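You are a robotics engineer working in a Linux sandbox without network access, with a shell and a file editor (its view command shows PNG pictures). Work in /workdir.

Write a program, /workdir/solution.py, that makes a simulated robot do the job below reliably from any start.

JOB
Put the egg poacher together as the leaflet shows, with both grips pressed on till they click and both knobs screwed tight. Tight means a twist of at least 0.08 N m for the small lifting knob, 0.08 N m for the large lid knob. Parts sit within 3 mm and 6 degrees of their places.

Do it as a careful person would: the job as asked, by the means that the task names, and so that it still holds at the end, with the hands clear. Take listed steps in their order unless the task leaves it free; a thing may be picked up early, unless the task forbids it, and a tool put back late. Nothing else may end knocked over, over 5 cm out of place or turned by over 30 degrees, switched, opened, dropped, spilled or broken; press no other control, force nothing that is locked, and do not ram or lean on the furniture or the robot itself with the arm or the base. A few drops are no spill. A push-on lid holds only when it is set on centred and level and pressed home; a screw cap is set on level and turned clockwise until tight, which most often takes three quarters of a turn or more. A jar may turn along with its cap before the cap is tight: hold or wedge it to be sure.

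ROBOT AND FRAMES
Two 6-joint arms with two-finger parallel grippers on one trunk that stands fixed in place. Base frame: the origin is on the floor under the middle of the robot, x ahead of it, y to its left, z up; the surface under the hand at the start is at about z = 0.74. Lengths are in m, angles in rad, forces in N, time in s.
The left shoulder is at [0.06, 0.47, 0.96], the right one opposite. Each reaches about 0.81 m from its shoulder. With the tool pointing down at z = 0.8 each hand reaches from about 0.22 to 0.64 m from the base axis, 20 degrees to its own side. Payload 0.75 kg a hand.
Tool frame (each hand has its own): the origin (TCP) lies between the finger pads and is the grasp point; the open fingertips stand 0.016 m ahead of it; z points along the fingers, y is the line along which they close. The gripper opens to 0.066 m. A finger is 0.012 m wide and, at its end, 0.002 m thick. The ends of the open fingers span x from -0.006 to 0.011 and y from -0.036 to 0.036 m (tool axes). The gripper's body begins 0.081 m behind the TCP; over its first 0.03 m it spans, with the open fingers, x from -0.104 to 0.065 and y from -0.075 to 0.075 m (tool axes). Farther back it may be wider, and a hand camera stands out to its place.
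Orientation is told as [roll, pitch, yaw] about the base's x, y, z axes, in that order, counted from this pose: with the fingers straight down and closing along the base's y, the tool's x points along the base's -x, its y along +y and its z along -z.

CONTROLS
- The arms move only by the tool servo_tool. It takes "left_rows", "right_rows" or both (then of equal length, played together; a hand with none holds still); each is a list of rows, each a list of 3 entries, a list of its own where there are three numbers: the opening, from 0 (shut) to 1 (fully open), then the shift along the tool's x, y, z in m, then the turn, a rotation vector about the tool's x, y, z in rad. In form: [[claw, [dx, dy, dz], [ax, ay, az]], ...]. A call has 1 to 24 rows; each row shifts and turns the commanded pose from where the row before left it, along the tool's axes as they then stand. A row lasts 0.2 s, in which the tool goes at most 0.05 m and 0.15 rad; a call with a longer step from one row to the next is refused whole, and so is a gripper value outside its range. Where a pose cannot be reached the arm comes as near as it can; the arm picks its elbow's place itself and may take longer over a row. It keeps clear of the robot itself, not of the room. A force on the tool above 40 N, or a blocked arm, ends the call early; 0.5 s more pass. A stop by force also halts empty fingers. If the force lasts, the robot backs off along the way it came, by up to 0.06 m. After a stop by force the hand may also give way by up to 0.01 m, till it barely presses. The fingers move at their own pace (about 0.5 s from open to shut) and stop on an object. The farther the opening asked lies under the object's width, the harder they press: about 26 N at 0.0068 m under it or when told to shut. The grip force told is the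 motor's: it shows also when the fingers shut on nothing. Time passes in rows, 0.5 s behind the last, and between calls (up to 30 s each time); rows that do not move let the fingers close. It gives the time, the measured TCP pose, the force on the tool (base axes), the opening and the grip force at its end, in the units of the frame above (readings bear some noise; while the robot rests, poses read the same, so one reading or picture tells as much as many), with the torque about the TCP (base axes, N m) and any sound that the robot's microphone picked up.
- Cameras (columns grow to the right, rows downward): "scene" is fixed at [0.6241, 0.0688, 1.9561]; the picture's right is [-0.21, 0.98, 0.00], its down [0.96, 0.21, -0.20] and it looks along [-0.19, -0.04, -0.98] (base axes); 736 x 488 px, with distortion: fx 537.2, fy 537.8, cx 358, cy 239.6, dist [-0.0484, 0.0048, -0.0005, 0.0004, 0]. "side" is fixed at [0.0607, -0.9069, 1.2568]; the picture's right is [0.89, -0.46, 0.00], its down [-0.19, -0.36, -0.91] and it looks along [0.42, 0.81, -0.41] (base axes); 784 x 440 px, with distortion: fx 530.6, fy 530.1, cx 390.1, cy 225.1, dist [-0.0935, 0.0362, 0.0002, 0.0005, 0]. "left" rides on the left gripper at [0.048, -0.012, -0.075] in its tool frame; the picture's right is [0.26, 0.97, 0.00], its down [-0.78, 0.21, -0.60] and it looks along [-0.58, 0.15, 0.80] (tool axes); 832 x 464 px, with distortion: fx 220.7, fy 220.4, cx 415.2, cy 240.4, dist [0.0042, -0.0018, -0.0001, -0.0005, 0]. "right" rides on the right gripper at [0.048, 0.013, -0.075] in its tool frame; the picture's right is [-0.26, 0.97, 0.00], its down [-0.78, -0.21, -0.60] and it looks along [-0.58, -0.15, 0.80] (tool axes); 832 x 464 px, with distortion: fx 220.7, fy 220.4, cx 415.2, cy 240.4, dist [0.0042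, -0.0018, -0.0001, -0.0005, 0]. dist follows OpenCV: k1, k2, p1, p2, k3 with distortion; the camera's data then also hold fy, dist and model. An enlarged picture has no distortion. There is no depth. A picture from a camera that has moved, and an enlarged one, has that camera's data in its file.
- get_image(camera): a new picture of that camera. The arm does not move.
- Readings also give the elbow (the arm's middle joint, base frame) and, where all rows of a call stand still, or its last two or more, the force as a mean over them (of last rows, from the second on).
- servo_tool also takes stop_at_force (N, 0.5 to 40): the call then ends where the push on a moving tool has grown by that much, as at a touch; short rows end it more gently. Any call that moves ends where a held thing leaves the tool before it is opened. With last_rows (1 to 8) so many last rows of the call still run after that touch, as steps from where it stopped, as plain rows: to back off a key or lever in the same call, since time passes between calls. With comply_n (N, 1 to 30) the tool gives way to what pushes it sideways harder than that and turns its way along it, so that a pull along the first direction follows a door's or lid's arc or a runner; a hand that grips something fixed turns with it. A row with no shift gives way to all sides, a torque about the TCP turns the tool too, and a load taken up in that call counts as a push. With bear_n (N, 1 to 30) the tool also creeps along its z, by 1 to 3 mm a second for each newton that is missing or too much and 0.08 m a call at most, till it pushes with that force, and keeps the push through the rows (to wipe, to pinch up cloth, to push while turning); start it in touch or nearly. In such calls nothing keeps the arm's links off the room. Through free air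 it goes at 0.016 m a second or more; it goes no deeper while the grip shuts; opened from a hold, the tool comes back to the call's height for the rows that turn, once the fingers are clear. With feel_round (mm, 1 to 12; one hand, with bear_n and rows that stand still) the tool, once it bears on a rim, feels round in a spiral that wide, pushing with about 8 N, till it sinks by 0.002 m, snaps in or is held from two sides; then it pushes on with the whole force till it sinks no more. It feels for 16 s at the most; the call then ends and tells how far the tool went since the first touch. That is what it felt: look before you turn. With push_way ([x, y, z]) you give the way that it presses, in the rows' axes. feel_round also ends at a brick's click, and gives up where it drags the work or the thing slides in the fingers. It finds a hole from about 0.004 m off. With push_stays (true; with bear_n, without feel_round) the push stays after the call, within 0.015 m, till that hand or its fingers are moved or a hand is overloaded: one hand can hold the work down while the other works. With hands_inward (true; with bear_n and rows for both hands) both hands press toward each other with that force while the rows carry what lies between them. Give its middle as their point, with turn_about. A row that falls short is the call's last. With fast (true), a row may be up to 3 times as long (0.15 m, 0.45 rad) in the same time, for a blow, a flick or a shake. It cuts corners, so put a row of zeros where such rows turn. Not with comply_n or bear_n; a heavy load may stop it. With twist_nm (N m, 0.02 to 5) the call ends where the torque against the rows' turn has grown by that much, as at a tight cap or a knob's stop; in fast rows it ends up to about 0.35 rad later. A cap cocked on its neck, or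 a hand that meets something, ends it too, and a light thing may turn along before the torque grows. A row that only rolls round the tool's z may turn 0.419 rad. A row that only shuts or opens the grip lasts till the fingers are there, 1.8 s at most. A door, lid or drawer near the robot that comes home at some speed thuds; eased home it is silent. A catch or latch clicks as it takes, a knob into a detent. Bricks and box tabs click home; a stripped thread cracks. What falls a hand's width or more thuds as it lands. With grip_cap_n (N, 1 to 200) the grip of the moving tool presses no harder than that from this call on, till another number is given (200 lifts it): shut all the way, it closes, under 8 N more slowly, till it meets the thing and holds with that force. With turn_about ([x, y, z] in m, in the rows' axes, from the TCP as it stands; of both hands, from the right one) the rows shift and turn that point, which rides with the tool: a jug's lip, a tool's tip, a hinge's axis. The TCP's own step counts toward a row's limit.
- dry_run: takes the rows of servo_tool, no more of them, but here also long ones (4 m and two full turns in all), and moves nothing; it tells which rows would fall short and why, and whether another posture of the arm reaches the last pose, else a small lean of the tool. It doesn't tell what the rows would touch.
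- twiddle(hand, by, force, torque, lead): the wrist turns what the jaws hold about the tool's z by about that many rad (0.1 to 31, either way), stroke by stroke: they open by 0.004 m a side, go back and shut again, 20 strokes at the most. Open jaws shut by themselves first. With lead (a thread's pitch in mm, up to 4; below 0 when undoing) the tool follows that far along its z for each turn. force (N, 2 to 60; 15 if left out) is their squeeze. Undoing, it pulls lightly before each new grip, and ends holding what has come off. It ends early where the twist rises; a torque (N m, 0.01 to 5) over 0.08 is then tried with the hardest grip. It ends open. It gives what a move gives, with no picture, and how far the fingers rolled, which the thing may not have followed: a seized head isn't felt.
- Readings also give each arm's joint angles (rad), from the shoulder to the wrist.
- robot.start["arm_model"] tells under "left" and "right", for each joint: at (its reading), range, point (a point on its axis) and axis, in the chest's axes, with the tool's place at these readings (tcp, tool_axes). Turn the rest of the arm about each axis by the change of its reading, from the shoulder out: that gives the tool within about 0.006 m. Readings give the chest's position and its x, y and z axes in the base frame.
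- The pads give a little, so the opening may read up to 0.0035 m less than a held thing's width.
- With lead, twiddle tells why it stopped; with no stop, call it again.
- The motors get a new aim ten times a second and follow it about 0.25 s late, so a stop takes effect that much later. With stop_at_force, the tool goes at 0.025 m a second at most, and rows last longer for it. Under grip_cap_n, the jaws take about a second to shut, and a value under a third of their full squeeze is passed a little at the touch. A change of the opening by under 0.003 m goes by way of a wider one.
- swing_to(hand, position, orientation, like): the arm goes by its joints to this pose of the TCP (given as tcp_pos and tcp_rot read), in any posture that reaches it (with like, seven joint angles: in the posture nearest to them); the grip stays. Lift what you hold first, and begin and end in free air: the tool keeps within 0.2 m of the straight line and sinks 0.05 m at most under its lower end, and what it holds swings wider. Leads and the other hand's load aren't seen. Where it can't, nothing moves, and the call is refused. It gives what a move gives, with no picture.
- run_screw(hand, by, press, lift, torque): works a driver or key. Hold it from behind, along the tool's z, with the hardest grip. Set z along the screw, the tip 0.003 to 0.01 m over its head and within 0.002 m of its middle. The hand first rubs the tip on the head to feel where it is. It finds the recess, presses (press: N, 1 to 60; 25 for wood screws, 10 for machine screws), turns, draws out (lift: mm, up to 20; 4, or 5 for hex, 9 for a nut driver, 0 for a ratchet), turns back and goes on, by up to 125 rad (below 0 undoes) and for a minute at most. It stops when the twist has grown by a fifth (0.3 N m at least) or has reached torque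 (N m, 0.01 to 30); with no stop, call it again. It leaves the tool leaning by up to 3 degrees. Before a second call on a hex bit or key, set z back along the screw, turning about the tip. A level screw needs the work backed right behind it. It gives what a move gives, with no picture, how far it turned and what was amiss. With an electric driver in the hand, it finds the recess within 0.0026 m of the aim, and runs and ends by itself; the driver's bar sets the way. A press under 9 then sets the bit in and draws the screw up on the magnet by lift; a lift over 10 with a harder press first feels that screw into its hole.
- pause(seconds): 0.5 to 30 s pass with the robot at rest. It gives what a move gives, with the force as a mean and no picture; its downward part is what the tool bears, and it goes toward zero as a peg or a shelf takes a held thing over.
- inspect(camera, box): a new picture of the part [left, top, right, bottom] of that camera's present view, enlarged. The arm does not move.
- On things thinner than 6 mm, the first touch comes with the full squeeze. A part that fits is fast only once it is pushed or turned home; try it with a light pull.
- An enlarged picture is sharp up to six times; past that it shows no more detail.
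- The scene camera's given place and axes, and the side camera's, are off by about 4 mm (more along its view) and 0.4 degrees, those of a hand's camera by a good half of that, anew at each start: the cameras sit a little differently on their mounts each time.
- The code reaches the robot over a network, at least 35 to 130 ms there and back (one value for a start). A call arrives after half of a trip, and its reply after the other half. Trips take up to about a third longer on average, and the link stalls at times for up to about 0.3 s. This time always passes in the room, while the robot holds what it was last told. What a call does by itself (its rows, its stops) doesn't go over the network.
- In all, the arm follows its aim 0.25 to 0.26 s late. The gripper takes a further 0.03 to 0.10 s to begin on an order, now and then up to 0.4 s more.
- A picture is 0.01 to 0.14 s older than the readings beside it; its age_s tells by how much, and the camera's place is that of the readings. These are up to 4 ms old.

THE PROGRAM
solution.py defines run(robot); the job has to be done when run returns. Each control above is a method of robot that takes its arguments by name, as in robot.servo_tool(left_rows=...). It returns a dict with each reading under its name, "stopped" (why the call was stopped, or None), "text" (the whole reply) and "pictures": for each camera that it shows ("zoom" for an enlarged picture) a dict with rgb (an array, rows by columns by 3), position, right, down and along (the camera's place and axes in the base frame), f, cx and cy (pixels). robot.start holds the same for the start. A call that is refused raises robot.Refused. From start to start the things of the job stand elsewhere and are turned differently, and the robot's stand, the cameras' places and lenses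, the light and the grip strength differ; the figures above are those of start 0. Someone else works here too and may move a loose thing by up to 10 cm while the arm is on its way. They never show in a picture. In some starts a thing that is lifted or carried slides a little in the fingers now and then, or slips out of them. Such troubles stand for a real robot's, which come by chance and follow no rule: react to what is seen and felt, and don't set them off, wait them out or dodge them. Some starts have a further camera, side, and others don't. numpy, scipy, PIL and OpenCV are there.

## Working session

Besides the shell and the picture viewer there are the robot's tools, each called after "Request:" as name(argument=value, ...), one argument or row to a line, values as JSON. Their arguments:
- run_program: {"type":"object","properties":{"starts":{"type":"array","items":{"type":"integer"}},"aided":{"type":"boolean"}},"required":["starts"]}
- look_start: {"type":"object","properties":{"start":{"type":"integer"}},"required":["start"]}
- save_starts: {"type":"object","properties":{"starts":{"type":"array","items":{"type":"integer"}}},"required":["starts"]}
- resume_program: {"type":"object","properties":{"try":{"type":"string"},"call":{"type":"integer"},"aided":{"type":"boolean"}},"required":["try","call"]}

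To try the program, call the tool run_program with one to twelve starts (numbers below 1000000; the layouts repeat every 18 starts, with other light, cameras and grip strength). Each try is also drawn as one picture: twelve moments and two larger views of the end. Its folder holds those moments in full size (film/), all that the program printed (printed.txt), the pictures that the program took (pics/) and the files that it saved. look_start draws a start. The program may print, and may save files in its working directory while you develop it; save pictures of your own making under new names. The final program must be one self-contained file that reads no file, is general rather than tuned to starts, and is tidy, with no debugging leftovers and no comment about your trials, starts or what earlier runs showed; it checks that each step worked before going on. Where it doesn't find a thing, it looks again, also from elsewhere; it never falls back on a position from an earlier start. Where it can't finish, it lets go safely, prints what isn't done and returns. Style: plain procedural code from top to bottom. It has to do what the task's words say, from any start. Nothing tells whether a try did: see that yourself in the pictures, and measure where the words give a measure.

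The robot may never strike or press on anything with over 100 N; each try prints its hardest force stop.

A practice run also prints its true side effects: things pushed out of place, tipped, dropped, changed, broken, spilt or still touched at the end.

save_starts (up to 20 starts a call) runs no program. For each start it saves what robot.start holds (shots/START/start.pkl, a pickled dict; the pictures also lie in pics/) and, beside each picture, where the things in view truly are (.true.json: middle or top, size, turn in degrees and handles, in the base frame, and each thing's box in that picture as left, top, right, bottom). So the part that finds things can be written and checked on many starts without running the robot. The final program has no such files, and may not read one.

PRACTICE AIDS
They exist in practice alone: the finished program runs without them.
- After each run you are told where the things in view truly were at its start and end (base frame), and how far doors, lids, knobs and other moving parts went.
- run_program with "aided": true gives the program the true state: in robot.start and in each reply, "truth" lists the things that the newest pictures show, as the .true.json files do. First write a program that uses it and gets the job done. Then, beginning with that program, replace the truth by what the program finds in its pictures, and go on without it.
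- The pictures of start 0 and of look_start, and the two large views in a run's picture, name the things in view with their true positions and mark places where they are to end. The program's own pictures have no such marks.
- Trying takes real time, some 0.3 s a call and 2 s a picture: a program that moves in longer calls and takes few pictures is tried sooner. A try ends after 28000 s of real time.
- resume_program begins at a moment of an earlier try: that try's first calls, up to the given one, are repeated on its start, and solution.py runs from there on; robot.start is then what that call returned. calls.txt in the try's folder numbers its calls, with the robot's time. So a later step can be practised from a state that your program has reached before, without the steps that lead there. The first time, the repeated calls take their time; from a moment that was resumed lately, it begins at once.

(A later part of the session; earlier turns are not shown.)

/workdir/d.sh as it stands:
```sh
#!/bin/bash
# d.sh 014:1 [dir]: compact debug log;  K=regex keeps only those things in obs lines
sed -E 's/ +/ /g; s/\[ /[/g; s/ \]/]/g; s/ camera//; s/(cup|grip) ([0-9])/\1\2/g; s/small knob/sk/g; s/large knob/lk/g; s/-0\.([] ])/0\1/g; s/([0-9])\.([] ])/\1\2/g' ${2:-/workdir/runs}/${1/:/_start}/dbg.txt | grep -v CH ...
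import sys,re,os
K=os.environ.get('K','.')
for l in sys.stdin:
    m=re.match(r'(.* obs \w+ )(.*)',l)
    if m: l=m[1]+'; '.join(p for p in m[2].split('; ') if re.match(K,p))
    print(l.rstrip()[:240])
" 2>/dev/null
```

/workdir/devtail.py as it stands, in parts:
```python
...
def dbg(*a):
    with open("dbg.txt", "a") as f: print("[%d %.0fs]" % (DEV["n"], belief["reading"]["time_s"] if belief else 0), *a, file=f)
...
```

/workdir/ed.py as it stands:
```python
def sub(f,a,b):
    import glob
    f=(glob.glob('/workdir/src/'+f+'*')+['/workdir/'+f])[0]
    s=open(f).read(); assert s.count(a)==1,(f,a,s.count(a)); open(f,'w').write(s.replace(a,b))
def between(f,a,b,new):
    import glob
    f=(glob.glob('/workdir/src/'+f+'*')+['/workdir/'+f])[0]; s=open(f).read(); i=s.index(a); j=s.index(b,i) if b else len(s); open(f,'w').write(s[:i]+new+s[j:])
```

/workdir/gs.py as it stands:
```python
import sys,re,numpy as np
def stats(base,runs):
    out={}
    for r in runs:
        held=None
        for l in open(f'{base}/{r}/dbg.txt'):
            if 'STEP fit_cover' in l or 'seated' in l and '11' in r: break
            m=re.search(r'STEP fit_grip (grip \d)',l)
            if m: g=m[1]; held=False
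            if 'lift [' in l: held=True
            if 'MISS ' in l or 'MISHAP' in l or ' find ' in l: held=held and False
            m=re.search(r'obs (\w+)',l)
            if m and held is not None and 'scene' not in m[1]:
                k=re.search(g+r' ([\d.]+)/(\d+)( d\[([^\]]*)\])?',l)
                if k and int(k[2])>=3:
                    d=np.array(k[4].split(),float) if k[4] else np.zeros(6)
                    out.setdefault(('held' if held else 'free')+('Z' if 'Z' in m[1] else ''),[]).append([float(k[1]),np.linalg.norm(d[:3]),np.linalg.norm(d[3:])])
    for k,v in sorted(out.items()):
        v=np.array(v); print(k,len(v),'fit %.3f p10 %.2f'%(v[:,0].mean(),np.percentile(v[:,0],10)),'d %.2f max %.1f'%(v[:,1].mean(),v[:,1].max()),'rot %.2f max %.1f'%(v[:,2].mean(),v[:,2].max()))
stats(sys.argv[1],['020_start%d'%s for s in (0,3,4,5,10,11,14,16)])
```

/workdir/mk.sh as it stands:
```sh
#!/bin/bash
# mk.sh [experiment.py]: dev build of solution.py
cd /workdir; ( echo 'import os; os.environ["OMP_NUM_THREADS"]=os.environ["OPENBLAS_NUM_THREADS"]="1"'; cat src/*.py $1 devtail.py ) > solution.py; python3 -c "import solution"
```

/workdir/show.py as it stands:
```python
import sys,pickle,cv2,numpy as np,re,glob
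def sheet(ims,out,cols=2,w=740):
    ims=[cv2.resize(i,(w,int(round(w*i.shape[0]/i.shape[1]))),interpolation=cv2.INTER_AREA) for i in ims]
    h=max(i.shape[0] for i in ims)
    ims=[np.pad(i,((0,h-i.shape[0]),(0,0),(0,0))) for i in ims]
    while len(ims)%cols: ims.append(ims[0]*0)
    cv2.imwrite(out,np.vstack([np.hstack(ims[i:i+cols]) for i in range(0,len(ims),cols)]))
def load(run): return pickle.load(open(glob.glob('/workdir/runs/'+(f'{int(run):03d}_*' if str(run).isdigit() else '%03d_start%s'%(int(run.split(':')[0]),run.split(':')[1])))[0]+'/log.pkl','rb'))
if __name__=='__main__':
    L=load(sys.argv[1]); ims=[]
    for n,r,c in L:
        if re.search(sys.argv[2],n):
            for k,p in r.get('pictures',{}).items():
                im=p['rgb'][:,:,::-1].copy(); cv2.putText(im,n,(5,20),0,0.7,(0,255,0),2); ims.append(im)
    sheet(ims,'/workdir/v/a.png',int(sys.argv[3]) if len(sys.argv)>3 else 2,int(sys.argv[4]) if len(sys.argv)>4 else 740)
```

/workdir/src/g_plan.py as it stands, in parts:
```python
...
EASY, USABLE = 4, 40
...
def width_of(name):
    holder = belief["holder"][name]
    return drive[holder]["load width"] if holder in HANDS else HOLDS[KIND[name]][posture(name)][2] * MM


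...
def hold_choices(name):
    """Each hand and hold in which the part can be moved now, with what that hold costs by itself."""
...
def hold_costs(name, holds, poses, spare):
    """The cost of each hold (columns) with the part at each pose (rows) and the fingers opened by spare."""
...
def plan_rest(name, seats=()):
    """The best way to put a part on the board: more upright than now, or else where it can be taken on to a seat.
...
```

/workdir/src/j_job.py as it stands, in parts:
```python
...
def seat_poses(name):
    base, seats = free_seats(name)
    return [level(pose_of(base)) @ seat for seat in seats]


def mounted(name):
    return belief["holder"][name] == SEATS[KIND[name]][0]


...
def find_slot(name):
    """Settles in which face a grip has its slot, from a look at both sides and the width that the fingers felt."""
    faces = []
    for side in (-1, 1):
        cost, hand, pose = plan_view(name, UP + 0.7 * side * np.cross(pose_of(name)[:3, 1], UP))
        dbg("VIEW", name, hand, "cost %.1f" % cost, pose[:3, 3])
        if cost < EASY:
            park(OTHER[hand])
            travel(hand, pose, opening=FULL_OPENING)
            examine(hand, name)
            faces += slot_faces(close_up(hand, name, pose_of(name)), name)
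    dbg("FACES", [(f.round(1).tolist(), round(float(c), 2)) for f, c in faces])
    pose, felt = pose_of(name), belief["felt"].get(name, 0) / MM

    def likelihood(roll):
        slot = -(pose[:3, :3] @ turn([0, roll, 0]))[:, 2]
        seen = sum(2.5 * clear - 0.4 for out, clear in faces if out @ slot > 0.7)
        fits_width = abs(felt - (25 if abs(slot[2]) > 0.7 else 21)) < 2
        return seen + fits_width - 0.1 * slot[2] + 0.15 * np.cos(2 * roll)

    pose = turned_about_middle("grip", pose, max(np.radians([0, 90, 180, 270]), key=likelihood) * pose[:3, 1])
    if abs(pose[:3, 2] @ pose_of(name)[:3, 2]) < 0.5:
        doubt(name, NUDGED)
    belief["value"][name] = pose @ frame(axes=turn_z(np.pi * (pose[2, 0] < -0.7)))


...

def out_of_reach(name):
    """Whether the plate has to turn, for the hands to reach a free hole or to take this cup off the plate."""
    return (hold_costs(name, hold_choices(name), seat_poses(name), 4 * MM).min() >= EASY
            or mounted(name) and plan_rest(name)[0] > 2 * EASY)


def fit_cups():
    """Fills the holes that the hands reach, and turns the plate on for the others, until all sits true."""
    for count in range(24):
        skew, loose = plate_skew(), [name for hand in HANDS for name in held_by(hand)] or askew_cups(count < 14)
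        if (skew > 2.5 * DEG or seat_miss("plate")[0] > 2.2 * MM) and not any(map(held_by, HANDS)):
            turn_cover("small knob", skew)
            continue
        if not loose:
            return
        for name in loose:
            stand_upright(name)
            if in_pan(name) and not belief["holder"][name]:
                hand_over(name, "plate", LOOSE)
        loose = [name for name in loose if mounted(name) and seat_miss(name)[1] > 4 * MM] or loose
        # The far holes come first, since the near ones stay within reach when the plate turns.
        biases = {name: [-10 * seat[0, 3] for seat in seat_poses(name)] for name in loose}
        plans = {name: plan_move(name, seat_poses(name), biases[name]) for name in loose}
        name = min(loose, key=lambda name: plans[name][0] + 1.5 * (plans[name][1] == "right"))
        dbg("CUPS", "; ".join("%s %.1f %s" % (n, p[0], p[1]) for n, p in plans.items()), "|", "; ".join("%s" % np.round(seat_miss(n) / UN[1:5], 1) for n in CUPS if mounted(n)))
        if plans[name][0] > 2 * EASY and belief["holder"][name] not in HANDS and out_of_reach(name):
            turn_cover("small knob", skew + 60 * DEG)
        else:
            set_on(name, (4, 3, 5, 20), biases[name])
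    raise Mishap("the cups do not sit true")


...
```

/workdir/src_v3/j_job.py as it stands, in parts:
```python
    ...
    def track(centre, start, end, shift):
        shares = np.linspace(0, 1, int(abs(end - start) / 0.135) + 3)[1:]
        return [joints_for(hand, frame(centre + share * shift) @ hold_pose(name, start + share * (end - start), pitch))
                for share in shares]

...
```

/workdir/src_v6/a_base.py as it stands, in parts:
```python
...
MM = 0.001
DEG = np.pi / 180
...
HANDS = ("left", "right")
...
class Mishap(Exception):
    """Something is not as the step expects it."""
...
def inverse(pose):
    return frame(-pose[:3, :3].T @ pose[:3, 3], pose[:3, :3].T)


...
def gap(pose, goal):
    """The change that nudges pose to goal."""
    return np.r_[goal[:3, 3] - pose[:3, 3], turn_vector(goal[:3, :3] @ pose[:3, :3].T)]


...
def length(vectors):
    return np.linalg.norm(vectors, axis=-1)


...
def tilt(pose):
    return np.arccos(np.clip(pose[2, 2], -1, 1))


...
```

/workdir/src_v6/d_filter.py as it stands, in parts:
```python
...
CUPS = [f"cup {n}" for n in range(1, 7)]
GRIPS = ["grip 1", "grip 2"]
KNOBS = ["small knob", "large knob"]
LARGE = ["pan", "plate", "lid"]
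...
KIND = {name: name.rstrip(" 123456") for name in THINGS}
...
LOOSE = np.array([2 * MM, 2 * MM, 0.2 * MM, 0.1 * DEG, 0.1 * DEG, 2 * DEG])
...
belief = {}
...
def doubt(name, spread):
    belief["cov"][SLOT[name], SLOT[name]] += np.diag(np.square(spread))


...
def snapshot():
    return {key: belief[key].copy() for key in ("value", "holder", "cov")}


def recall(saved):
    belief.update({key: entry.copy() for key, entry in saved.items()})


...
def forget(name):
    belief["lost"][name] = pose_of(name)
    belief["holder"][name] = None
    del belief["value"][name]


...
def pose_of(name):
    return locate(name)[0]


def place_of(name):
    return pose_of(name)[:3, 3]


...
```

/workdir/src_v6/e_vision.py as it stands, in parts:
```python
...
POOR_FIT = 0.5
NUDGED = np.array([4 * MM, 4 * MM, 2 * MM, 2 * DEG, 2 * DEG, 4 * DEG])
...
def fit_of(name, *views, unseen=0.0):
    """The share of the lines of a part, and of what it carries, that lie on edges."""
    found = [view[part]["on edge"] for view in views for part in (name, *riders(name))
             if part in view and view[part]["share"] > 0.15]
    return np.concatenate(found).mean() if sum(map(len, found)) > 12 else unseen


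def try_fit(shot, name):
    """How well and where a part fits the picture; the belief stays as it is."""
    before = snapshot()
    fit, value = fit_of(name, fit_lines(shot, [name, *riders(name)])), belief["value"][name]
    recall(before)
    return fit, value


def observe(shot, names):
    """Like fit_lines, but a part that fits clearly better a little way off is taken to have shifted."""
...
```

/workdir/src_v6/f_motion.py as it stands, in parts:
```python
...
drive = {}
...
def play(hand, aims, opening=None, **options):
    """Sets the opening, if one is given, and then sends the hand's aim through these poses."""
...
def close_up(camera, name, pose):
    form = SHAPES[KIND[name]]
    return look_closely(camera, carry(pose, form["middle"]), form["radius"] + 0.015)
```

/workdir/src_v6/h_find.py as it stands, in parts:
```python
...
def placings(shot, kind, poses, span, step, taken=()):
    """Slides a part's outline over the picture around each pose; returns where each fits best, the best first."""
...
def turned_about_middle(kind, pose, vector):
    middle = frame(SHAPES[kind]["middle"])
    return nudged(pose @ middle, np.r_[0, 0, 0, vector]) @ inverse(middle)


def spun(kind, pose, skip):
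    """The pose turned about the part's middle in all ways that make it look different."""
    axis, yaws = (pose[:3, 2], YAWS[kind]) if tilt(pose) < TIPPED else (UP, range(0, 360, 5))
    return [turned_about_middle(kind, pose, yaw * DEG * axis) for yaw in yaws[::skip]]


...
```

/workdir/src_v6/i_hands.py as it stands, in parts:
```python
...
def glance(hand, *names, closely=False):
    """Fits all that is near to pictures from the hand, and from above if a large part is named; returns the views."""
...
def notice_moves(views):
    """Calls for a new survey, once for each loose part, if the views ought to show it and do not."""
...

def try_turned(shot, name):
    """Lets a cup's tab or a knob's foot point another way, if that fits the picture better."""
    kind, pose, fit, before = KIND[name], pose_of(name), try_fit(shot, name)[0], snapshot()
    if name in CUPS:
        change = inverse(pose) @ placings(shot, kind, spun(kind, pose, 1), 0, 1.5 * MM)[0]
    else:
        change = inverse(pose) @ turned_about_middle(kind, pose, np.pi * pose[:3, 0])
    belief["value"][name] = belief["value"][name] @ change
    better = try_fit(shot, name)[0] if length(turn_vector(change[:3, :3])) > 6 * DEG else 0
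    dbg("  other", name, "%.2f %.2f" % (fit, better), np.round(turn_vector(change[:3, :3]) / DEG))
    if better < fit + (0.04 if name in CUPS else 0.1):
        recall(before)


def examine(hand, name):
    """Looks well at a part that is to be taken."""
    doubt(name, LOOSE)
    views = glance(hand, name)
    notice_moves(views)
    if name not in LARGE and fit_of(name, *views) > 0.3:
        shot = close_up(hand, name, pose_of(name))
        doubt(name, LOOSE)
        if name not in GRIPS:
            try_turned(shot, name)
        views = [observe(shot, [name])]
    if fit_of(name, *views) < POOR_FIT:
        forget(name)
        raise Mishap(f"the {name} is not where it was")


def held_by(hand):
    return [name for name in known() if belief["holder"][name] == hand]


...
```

```bash
cd /workdir && cat > e_tmp.py <<'EOF'
from ed import *
between('j', 'def out_of_reach', 'def fit_cups', '''def out_of_reach(name):
    """Whether the plate has to turn for a hand to take this cup off it, or for that hand to reach a free hole."""
    cost, hand, _, _ = plan_rest(name)
    holds = [choice for choice in hold_choices(name) if hand in (choice[0], None)]
    return mounted(name) and cost > 2 * EASY or hold_costs(name, holds, seat_poses(name), 4 * MM).min() > EASY


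''')
sub('j', '''        if plans[name][0] > 2 * EASY and belief["holder"][name] not in HANDS and out_of_reach(name):''',
'''        stuck = count == 0 and name in belief["lost"]
        if plans[name][0] > 2 * EASY and belief["holder"][name] not in HANDS and (stuck or out_of_reach(name)):''')
EOF
python3 e_tmp.py; K='grip2' ./d.sh 021:20 | awk '/STEP fit_grip grip2/,/STEP fit_cover/' | grep -v "obs [a-zA-Z]*$" | cut -c1-200 | head -60;  ./d.sh 021:20 | grep -E "(cand|find) grip"
```

```text
[76 100s] STEP fit_grip grip2
[76 100s] VIEW grip2 left cost 0.1 [0.39 0.28 0.84]
[79 108s] obs left grip2 0.85/10 d[-0.4 0 -0.2 -1.1 -0.2 -0.6]
[80 108s] obs leftZ grip2 0.72/10 d[0.5 0 0.1 -1.1 -0.4 -0.5]
[81 108s] VIEW grip2 left cost 0.3 [0.43 0.43 0.84]
[84 116s] obs left grip2 0.76/10 d[1.8 2.7 0.3 0.8 -0.5 1]
[85 116s] obs leftZ grip2 0.74/10 d[0.2 -0.6 0.5 0.9 -0.8 0.3]
[86 116s] FACES [([0.0, 0.1, 1.0], 0.04), ([-0.6, -0.8, 0.1], 0.12), ([0.0, 0.1, 1.0], 0.0), ([0.6, 0.8, -0.1], 0.03)]
[86 116s] REST grip2 left cost 0.1 [351.43 379.26 761.17] 94 40
[88 123s] obs left grip2 0.50/10 d[-2.5 -2.5 -0.1 0 0 -0.4]
[89 123s] obs leftZ grip2 0.54/10
[91 125s] obs left grip2 0.52/10
[92 125s] obs leftZ grip2 0.70/10 d[-1.5 1.2 -0.3 0.1 0.1 -0.1]
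[94 129s] MISHAP the fingers missed the grip2
[100 137s] cand grip2 0.97 [388 379 751] 18
[100 137s] find grip2 0.97 (array([388., 378., 754]), 60, 18, 4)
[111 137s] VIEW grip2 left cost 0.1 [0.39 0.28 0.84]
[114 151s] obs left grip2 0.97/10 d[2 1.7 -1.4 3.1 -6.5 -1.6]
[115 151s] obs leftZ grip2 0.98/10 d[1.3 1.4 -0.3 5.6 -4.9 -0.5]
[116 151s] VIEW grip2 left cost 0.3 [0.42 0.43 0.84]
[119 159s] obs left grip2 0.91/10
[120 159s] obs leftZ grip2 0.99/10 d[0.4 0 0.1 1.6 -1.3 0]
[121 159s] FACES [([-0.5, -0.8, 0.1], 0.02), ([0.0, 0.1, 1.0], 0.03), ([0.6, 0.8, -0.0], 0.02), ([0.0, 0.0, 1.0], 0.01)]
[121 159s] PLAN grip2 left cost 0.4 pitch -20
[123 165s] obs left grip2 0.97/10
[124 165s] obs leftZ grip2 1.00/10
[126 167s] obs left grip2 0.99/10
[127 167s] obs leftZ grip2 1.00/10
[129 170s] lift [0 0 20]
[131 172s] obs left grip2 0.96/7 d[-0.1 -0.1 -0.4 -1.4 -1.1 0]
[131 172s] inhand [-0.62 -0.23 -0.56 0.47 -1.72 0.49] 0.0247
[135 178s] obs left grip2 0.94/7 d[1 0.5 0 0.3 -1.1 0.1]
[138 180s] obs left grip2 0.95/7
[139 180s] obs leftZ grip2 0.99/7
[140 182s] lined d [0.2 -0.9 15.8 0 -0.1 0.1] F [-4.8, 3.7, 0.7] [0.04, 0.03, 0.07] w 0.0247
[141 184s] enter d [0.2 0 11.7 0.4 0.1 -0.1] F [-5.1, 2.8, 1.1] [0.03, 0.09, 0.1] w 0.0247
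[142 185s] enter d [0.3 0 11.7 0.4 0.1 -0.1] F [-0.9, 1.2, 1.5] [0.0, 0.02, 0.09] w 0.0247
[143 186s] enter d [1.7 -0.3 11.6 0.3 -0.3 -0.3] F [-0.9, 0.2, 7.7] [0.04, 0.24, 0.01] w 0.0247
[146 187s] obs left grip2 0.98/7
[147 187s] obs leftZ grip2 0.98/7
[153 194s] lined d [-0.6 -0.4 13.2 0.4 -0.4 -0.1] F [-2.4, 2.5, 0.4] [0.02, -0.02, 0.0] w 0.0247
[154 195s] enter d [1.4 -0.7 12.4 -0.3 -0.4 0.1] F [-0.7, -1.3, 6.2] [0.11, 0.18, 0.03] w 0.0247
[155 197s] enter d [1.2 -0.5 12.2 -0.3 -0.3 0] F [-3.9, 0.6, 4.0] [0.02, 0.05, 0.05] w 0.0247
[156 198s] enter d [0.7 0.1 8 -0.3 0 0] F [-4.3, 3.1, 1.1] [0.0, -0.11, -0.07] w 0.0247
[157 198s] >> servo_tool None ['heard: snap']
[157 200s] push5 d [0.3 0.3 0.3 -0.2 0.3 0] F [-1.1, -0.5, 6.3] [0.28, -0.12, 0.04] w 0.0247
[161 202s] obs left grip2 0.97/10
[161 202s] MISS grip2 [0.1 -0.03 0.06 0.1] heard: snap
[161 202s] STEP fit_cover plate
[7 6s] cand grip1 1.00 [324 -432 745] 1
[7 6s] find grip1 1.00 (array([322., -428., 751]), -33, 1, 0)
[8 6s] cand grip2 0.87 [393 392 765] 89
[8 6s] find grip2 0.87 (array([393., 393., 764]), 55, 89, 1)
[100 137s] cand grip2 0.97 [388 379 751] 18
[100 137s] find grip2 0.97 (array([388., 378., 754]), 60, 18, 4)
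```

```bash
cd /workdir && K='grip1' ./d.sh 021:25 | awk '/STEP fit_grip grip1/,/STEP fit_grip grip2/' | grep -v "obs [a-zA-Z]*$" | cut -c1-200 | head -50;  ./d.sh 021:25 | grep -E "(cand|find) grip"; python3 - <<'EOF'
import json,glob
for s in (2,7):
    f=glob.glob('/workdir/shots/%d/**/*scene*.true.json'%s,recursive=True)[0]
    d=json.load(open(f)); d=d if isinstance(d,list) else d.get('things',d)
    for t in d:
        if 'grip' in t['name']: print(s,{k:t[k] for k in t if k in('centre','yaw','tilt','size')})
EOF
```

```text
[30 50s] STEP fit_grip grip1
[30 50s] VIEW grip1 left cost 0.1 [0.3 0.29 0.84]
[32 53s] obs left grip1 0.89/10 d[-3.7 -0.5 1 -2.3 1.2 -0.5]
[33 53s] obs leftZ grip1 0.73/10
[34 53s] VIEW grip1 left cost 0.3 [0.36 0.48 0.84]
[37 62s] obs left grip1 0.50/10 d[1.6 2.7 -0.1 0.1 0.1 1.2]
[38 62s] obs leftZ grip1 0.66/10
[39 62s] FACES [([0.0, 0.1, 1.0], 0.15), ([-0.7, -0.7, 0.1], 0.08), ([0.0, 0.0, 1.0], 0.01), ([0.7, 0.7, -0.1], 0.03)]
[39 62s] REST grip1 left cost 0.2 [362.3 401.47 761.17] 93 40
[42 72s] obs left grip1 0.62/10 d[-3.9 -1 -0.2 0 0.1 -0.9]
[43 72s] obs leftZ grip1 0.64/10 d[1.7 -1.4 0 -0.3 -0.1 0.2]
[45 74s] obs left grip1 0.57/10
[46 74s] obs leftZ grip1 0.67/10
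[49 78s] MISHAP the fingers missed the grip1
[55 87s] cand grip1 0.93 [323 387 752] 7
[55 87s] find grip1 0.93 (array([323., 387., 752]), 45, 7, 12)
[67 87s] VIEW grip1 left cost 0.1 [0.3 0.29 0.84]
[70 100s] obs left grip1 0.99/10 d[1.6 1.2 0 1.7 -5.2 -1.1]
[71 100s] obs leftZ grip1 0.98/10 d[0.6 0.3 0 1.1 -1.4 0]
[72 100s] VIEW grip1 left cost 0.3 [0.36 0.48 0.84]
[75 109s] obs left grip1 0.69/10
[76 109s] obs leftZ grip1 1.00/10
[77 109s] FACES [([-0.7, -0.7, 0.0], 0.1), ([-0.0, 0.0, 1.0], 0.12), ([0.7, 0.7, 0.0], 0.02), ([-0.0, -0.0, 1.0], 0.01)]
[77 109s] PLAN grip1 left cost 0.1 pitch -15
[80 118s] obs left grip1 1.00/10
[81 118s] obs leftZ grip1 0.99/10
[83 120s] obs left grip1 0.98/10
[84 120s] obs leftZ grip1 0.99/10
[86 123s] lift [0 0 20]
[88 124s] obs left grip1 1.00/8
[88 124s] inhand [-0.33 0.04 1.18 -0.28 -0.52 -0.47] 0.025
[91 130s] obs left grip1 0.98/8
[94 132s] obs left grip1 0.98/8
[95 132s] obs leftZ grip1 1.00/8
[101 138s] lined d [0 0.3 15.1 -0.1 -0.2 -0.2] F [3.6, -3.5, -1.8] [-0.02, 0.02, 0.03] w 0.025
[102 140s] enter d [1.8 -0.7 13.6 -0.5 -0.6 -0.3] F [-2.0, 0.2, 4.8] [0.03, 0.09, -0.02] w 0.025
[103 141s] enter d [1.9 -0.7 13.5 -0.6 -0.7 -0.2] F [-0.3, 0.4, 5.7] [0.07, 0.17, -0.03] w 0.025
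[104 143s] enter d [2.7 -1.4 13.5 -0.7 -1 -0.1] F [-0.1, -0.2, 7.9] [0.16, 0.22, -0.03] w 0.025
[107 144s] obs left grip1 0.98/8
[108 144s] obs leftZ grip1 1.00/8
[111 148s] lined d [0.4 -0.1 15.7 0 -0.2 -0.1] F [5.1, -4.0, -1.5] [0.04, 0.05, 0.0] w 0.025
[112 149s] enter d [-0.5 -0.5 11.9 0 -0.1 0] F [0.7, 0.6, 2.2] [0.04, 0.07, 0.0] w 0.025
[113 151s] enter d [-0.7 -0.1 10 0 -0.1 0.1] F [1.2, 0.5, 2.1] [0.04, 0.07, -0.06] w 0.025
[114 151s] >> servo_tool None ['heard: snap']
[114 152s] push5 d [-2.2 0.3 0.2 0.2 0.2 0.2] F [1.1, 0.7, 8.5] [-0.12, 0.25, -0.07] w 0.025
[118 155s] obs left grip1 0.97/10
[118 155s] MISS grip1 [0.02 -0.12 0.09 0.09] heard: snap
[118 155s] STEP fit_grip grip2
[7 6s] cand grip1 0.91 [347 401 756] 90
[7 6s] find grip1 0.91 (array([345., 398., 764]), 43, 90, 0)
[8 6s] cand grip2 0.96 [370 -446 750] 13
[8 6s] find grip2 0.96 (array([371., -447., 747]), -29, 13, 0)
[55 87s] cand grip1 0.93 [323 387 752] 7
[55 87s] find grip1 0.93 (array([323., 387., 752]), 45, 7, 12)
2 {'centre': [0.391, 0.383, 0.763], 'size': [0.026, 0.07, 0.022], 'yaw': 55.0, 'tilt': 0}
2 {'centre': [0.327, -0.431, 0.763], 'size': [0.026, 0.07, 0.022], 'yaw': -33.0, 'tilt': 0}
7 {'centre': [0.329, 0.389, 0.763], 'size': [0.026, 0.07, 0.022], 'yaw': 43.0, 'tilt': 0}
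7 {'centre': [0.364, -0.452, 0.759], 'size': [0.026, 0.07, 0.022], 'yaw': 152.0, 'tilt': 12}
```

```bash
cd /workdir && cat raw.py | head -20; python3 raw.py 3 520 0.7 021:20:8,100 021:25:7,55 021:20:80 021:25:33
```

```text
"""raw.py cols width gamma RUN:start:call,call ... -> v/a.png"""
import sys,pickle,cv2,os,numpy as np
from show import sheet
if os.path.exists('v/a.png'): os.remove('v/a.png')
ims=[]
for a in sys.argv[4:]:
    r,s,cs=a.split(':'); cs=[int(c) for c in cs.split(',')]; f=open(f'runs/{r}_start{s}/rec.pkl','rb')
    for i in range(max(cs)+1):
        n,kw,rep=pickle.load(f)
        if i in cs:
            im=np.uint8(255*(cv2.imdecode(list(rep['pictures'].values())[0]['rgb'],1)[:,:,::-1]/255)**float(sys.argv[3])).copy()
            cv2.putText(im,f'{r}:{s}:{i}',(5,22),0,0.8,(0,255,0),2); ims.append(im)
sheet(ims,'v/a.png',int(sys.argv[1]),int(sys.argv[2]))
```

View /workdir/v/a.png

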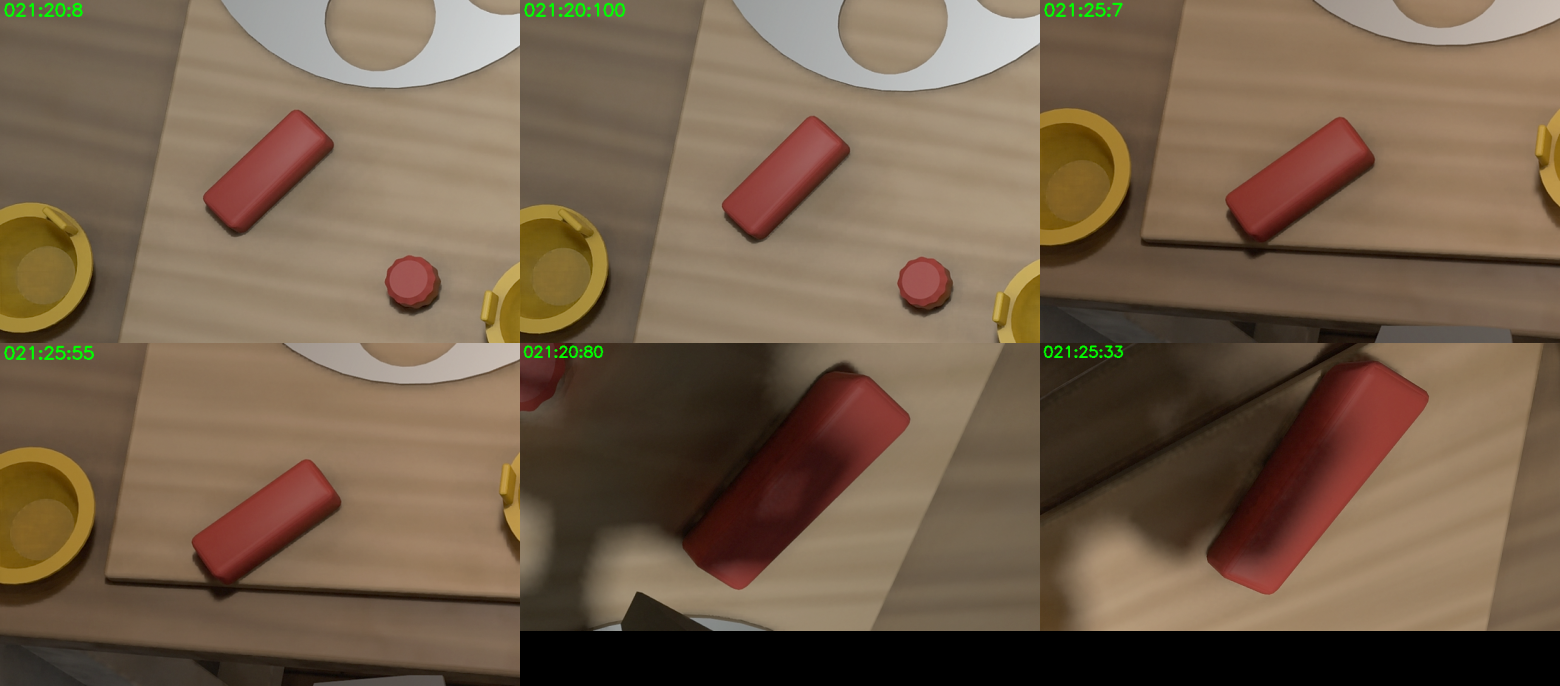

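```bash
cd /workdir && cat > e_tmp.py <<'EOF'
from ed import *
between('i', 'def try_turned', 'def held_by', '''def try_turned(shot, name):
    """Lets a cup's tab, a knob's foot or a grip's slot point another way, if that fits the picture better."""
    kind, pose, before = KIND[name], pose_of(name), snapshot()
    doubt(name, NUDGED * (name in GRIPS))
    fit = try_fit(shot, name)[0]
    if name in CUPS:
        other = placings(shot, kind, spun(kind, pose, 1), 0, 1.5 * MM)[0]
    else:
        other = turned_about_middle(kind, pose, np.pi * pose[:3, 0] if name in KNOBS else np.pi / 2 * pose[:3, 1])
    belief["value"][name] = belief["value"][name] @ inverse(pose) @ other
    better = try_fit(shot, name)[0] if length(gap(pose, other)[3:]) > 6 * DEG else 0
    dbg("  other", name, "%.2f %.2f" % (fit, better), np.round(gap(pose, other)[3:] / DEG), round(tilt(pose) / DEG))
    if better < fit + (0.04 if name in CUPS else 0.1):
        recall(before)


def examine(hand, name, may_turn=True):
    """Looks well at a part that is to be taken."""
    doubt(name, LOOSE)
    views = glance(hand, name)
    notice_moves(views)
    if name not in LARGE and fit_of(name, *views) > 0.3:
        shot = close_up(hand, name, pose_of(name))
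        doubt(name, LOOSE)
        if may_turn:
            try_turned(shot, name)
        views = [observe(shot, [name])]
    if fit_of(name, *views) < POOR_FIT:
        forget(name)
        raise Mishap(f"the {name} is not where it was")


''')
sub('i', '''        examine(hand, name)
        change =''', '''        examine(hand, name, may_turn=name not in GRIPS)
        change =''')
EOF
python3 e_tmp.py; ./mk.sh; cat replay.py rg.sh
```

```text
"""replay.py RUN [hook.py]: runs the current src on the recorded replies of a run; log in /tmp/rp/RUN/dbg.txt"""
import sys, os, glob, pickle, shutil
os.environ['OMP_NUM_THREADS']='1'; os.environ['OPENBLAS_NUM_THREADS']='1'
for _f in sorted(glob.glob('/workdir/src/*.py'))+['/workdir/devtail.py']: exec(compile(open(_f).read(),_f,'exec'))
def records(path):
    f=open(glob.glob('/workdir/runs/'+path)[0]+'/rec.pkl','rb'); out=[]
    while True:
        try: out.append(pickle.load(f))
        except Exception: return out
def unpacked(r):
    return dict(r,pictures={k:dict(p,rgb=cv2.imdecode(p['rgb'],1)) for k,p in r['pictures'].items()}) if r.get('pictures') else r
class End(BaseException): pass
def key(kw):
    h=[k for k in kw if k.endswith('_rows')][0]; return h, kw[h][0][0]==0
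class Replay:
    class Refused(Exception): pass
    def __init__(s,recs,last=10**9): s.recs=recs[:last+1]; s.i=0; s.start=s.last=unpacked(recs[0][2]); s.key=None; s.off=0
    def step(s):
        s.i+=1; DEV['n']=s.i+s.off
        if s.i>=len(s.recs): raise End
        n,kw,r=s.recs[s.i]
        if n=='servo_tool': s.last=r; s.key=key(kw)
        return unpacked(r)
    def peek(s):
        if s.i+1>=len(s.recs): raise End
        return s.recs[s.i+1]
    def servo_tool(s,**kw):
        if key(kw)!=s.key:
            while s.peek()[0]=='servo_tool' and key(s.peek()[1])!=key(kw): take_reading(s.step())
        if s.peek()[0]=='servo_tool' and key(s.peek()[1])==key(kw): return s.step()
        return s.last
    def get_image(s,camera):
        while not(s.peek()[0]=='get_image' and s.peek()[1]['camera']==camera):
            n=s.peek()[0]; r=s.step()
            if n=='servo_tool': take_reading(r)
        return s.step()
    def inspect(s,camera,box):
        j=s.i+1; best=None
        for k in list(range(s.i+1,min(s.i+30,len(s.recs))))+list(range(s.i,0,-1))[:30]:
            if s.recs[k][0]=='inspect' and all(s.recs[m][0]=='inspect' for m in range(min(k,s.i+1),max(k,s.i)+1)):
                d=np.abs(np.array(s.recs[k][1]['box'])-box).sum()
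                if best is None or d<best[0]: best=d,k
        if best is None: raise End
        if best[1]>s.i: s.i=best[1]; DEV['n']=s.i+s.off
        return unpacked(s.recs[best[1]][2])
Proxy=lambda r:r
def replay(name,last=10**9):
    name=name.replace(':','_start')
    d='/tmp/rp/'+name; shutil.rmtree(d,ignore_errors=True); os.makedirs(d); os.chdir(d); DEV['n']=0
    try: run(Replay(records(name),last))
    except End: pass
if __name__=='__main__':
    if len(sys.argv)>2 and sys.argv[2].endswith('.py'): exec(open('/workdir/'+sys.argv[2]).read())
    else: replay(sys.argv[1],*map(int,sys.argv[2:]))
for s in 0 3 4 5 10 11 14 16; do n=$(grep -m1 'STEP fit_cover' runs/020_start$s/dbg.txt | tr -d '[' | cut -d' ' -f1); echo "020:$s ${n:-66}"; done | xargs -P2 -L1 python3 replay.py >/dev/null; python3 gs.py /tmp/rp
```

```bash
cd /workdir && (for r in 021 020; do for d in runs/${r}_start*; do s=${d##*start}; n=$(grep 'FACES' $d/dbg.txt | tail -1 | tr -d '[' | cut -d' ' -f1); echo "$r:$s $((n>200?200:n))"; done; done) | timeout 570 xargs -P2 -L1 python3 replay.py >/dev/null; for d in /tmp/rp/02[01]_start*; do echo "${d##*/}: $(grep -E 'other grip' $d/dbg.txt | sed -E 's/.*other grip //; s/\[.*\]//' | tr '\n' ';' | cut -c1-220)"; done
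```

```text
020_start0: 1 0.99 0.72  1;1 1.00 0.74  0;
020_start10: 1 0.97 0.74  0;1 0.98 0.72  0;
020_start11: 
020_start12: 1 0.99 0.72  0;1 0.99 0.65  0;
020_start13: 1 1.00 0.68  0;
020_start14: 1 0.70 0.98  91;1 0.98 0.76  1;
020_start16: 1 0.99 0.73  0;1 1.00 0.73  0;
020_start3: 1 0.98 0.85  0;
020_start4: 1 0.99 0.72  0;1 0.85 0.80  0;
020_start5: 1 1.00 0.76  0;1 1.00 0.84  0;
020_start6: 1 1.00 0.73  0;1 0.95 0.68  0;
020_start9: 1 0.99 0.69  0;1 0.99 0.63  0;
021_start17: 1 0.99 0.77  0;2 0.97 0.81  12;2 1.00 0.87  13;
021_start19: 1 1.00 0.70  0;1 1.00 0.78  0;2 1.00 0.65  0;2 0.99 0.64  0;
021_start20: 1 1.00 0.58  0;1 1.00 0.73  0;2 0.77 0.97  85;2 1.00 0.76  3;
021_start22: 1 1.00 0.74  0;1 0.87 0.80  0;2 1.00 0.94  11;2 1.00 0.74  11;
021_start25: 1 0.76 0.99  87;1 1.00 0.75  2;
021_start26: 1 0.99 0.75  14;1 1.00 0.74  14;2 1.00 0.73  0;2 1.00 0.67  0;
021_start27: 1 1.00 0.75  0;1 1.00 0.62  0;2 0.95 0.74  90;2 1.00 0.73  0;2 0.97 0.92  0;
021_start29: 1 0.93 0.77  0;1 0.95 0.71  0;2 1.00 0.68  0;2 0.99 0.67  0;
021_start31: 1 0.99 0.85  0;2 0.99 0.86  12;2 0.99 0.86  12;
021_start32: 1 0.98 0.74  0;2 1.00 0.74  0;2 1.00 0.75  0;
021_start33: 1 0.83 0.92  87;1 0.68 0.99  86;2 0.99 0.78  89;2 0.99 0.70  89;2 0.99 0.75  0;2 0.91 0.93  0;
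021_start34: 1 0.99 0.70  1;1 1.00 0.74  0;2 1.00 0.84  0;2 1.00 0.72  0;
```

```bash
cd /workdir && cat > e_tmp.py <<'EOF'
from ed import *
sub('i', '''(0.04 if name in CUPS else 0.1)''', '''(0.04 if name in CUPS else 0.08)''')
sub('j', '''0.15 * np.cos(2 * roll)''', '''0.25 * np.cos(2 * roll)''')
EOF
python3 e_tmp.py; grep -h "other .* knob" runs/02[01]_start*/dbg.txt | awk '{print $(7)-$(6)}' | sort -n | tail -8 | tr '\n' ' '
cat > e_drop.py <<'EOF'

# development only: lets go of chosen parts on the way, to exercise the recovery
import re
_DROPS = [{"grip": 0.35, "cup": 0.8, "large knob": 0.5}, {"small knob": 0.85, "lid": 0.3}, {"grip": 1.0, "cup": 1.0, "large knob": 1.0},
          {"small knob": 0.4, "cup": 0.4, "lid": 1.0}, {"grip": 0.7, "small knob": 1.0, "lid": 0.7}, {"cup": 0.65, "large knob": 0.8, "plate": 0.8}]
_convey = convey
_state = {"seen": collections.Counter()}
def convey(hand, name, goal):
    if "plan" not in _state:
        m = re.search(r"start(\d+)", os.getcwd())
        n = int(m[1]) if m else int(abs(drive["robot"].start["left_force"][0] * 10 + drive["robot"].start["left_tcp_pos"][0] * 1e4))
        _state["plan"] = dict(_DROPS[n % 6]); dbg("DROPPLAN", os.getcwd(), _state["plan"])
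    kind = KIND[name]; _state["seen"][kind] += 1
    if kind in _state["plan"] and _state["seen"][kind] >= (3 if kind == "cup" else 1):
        f = _state["plan"].pop(kind)
        global follow
        keep = follow
        follow = lambda h, track, **o: keep(h, track[:max(2, int(round(f * len(track))))], **o)
        try: _convey(hand, name, goal)
        finally: follow = keep
        dbg("DROP", name, f, place_of(name) / MM); print("test drop", name)
        play(hand, [], opening=width_of(name) + 0.012); play(hand, [], opening=0)
        raise Mishap("test drop")
    _convey(hand, name, goal)
EOF
./mk.sh e_drop.py
```

```text
-0.28 -0.28 -0.28 -0.27 -0.26 -0.25 -0.23 -0.21 
```

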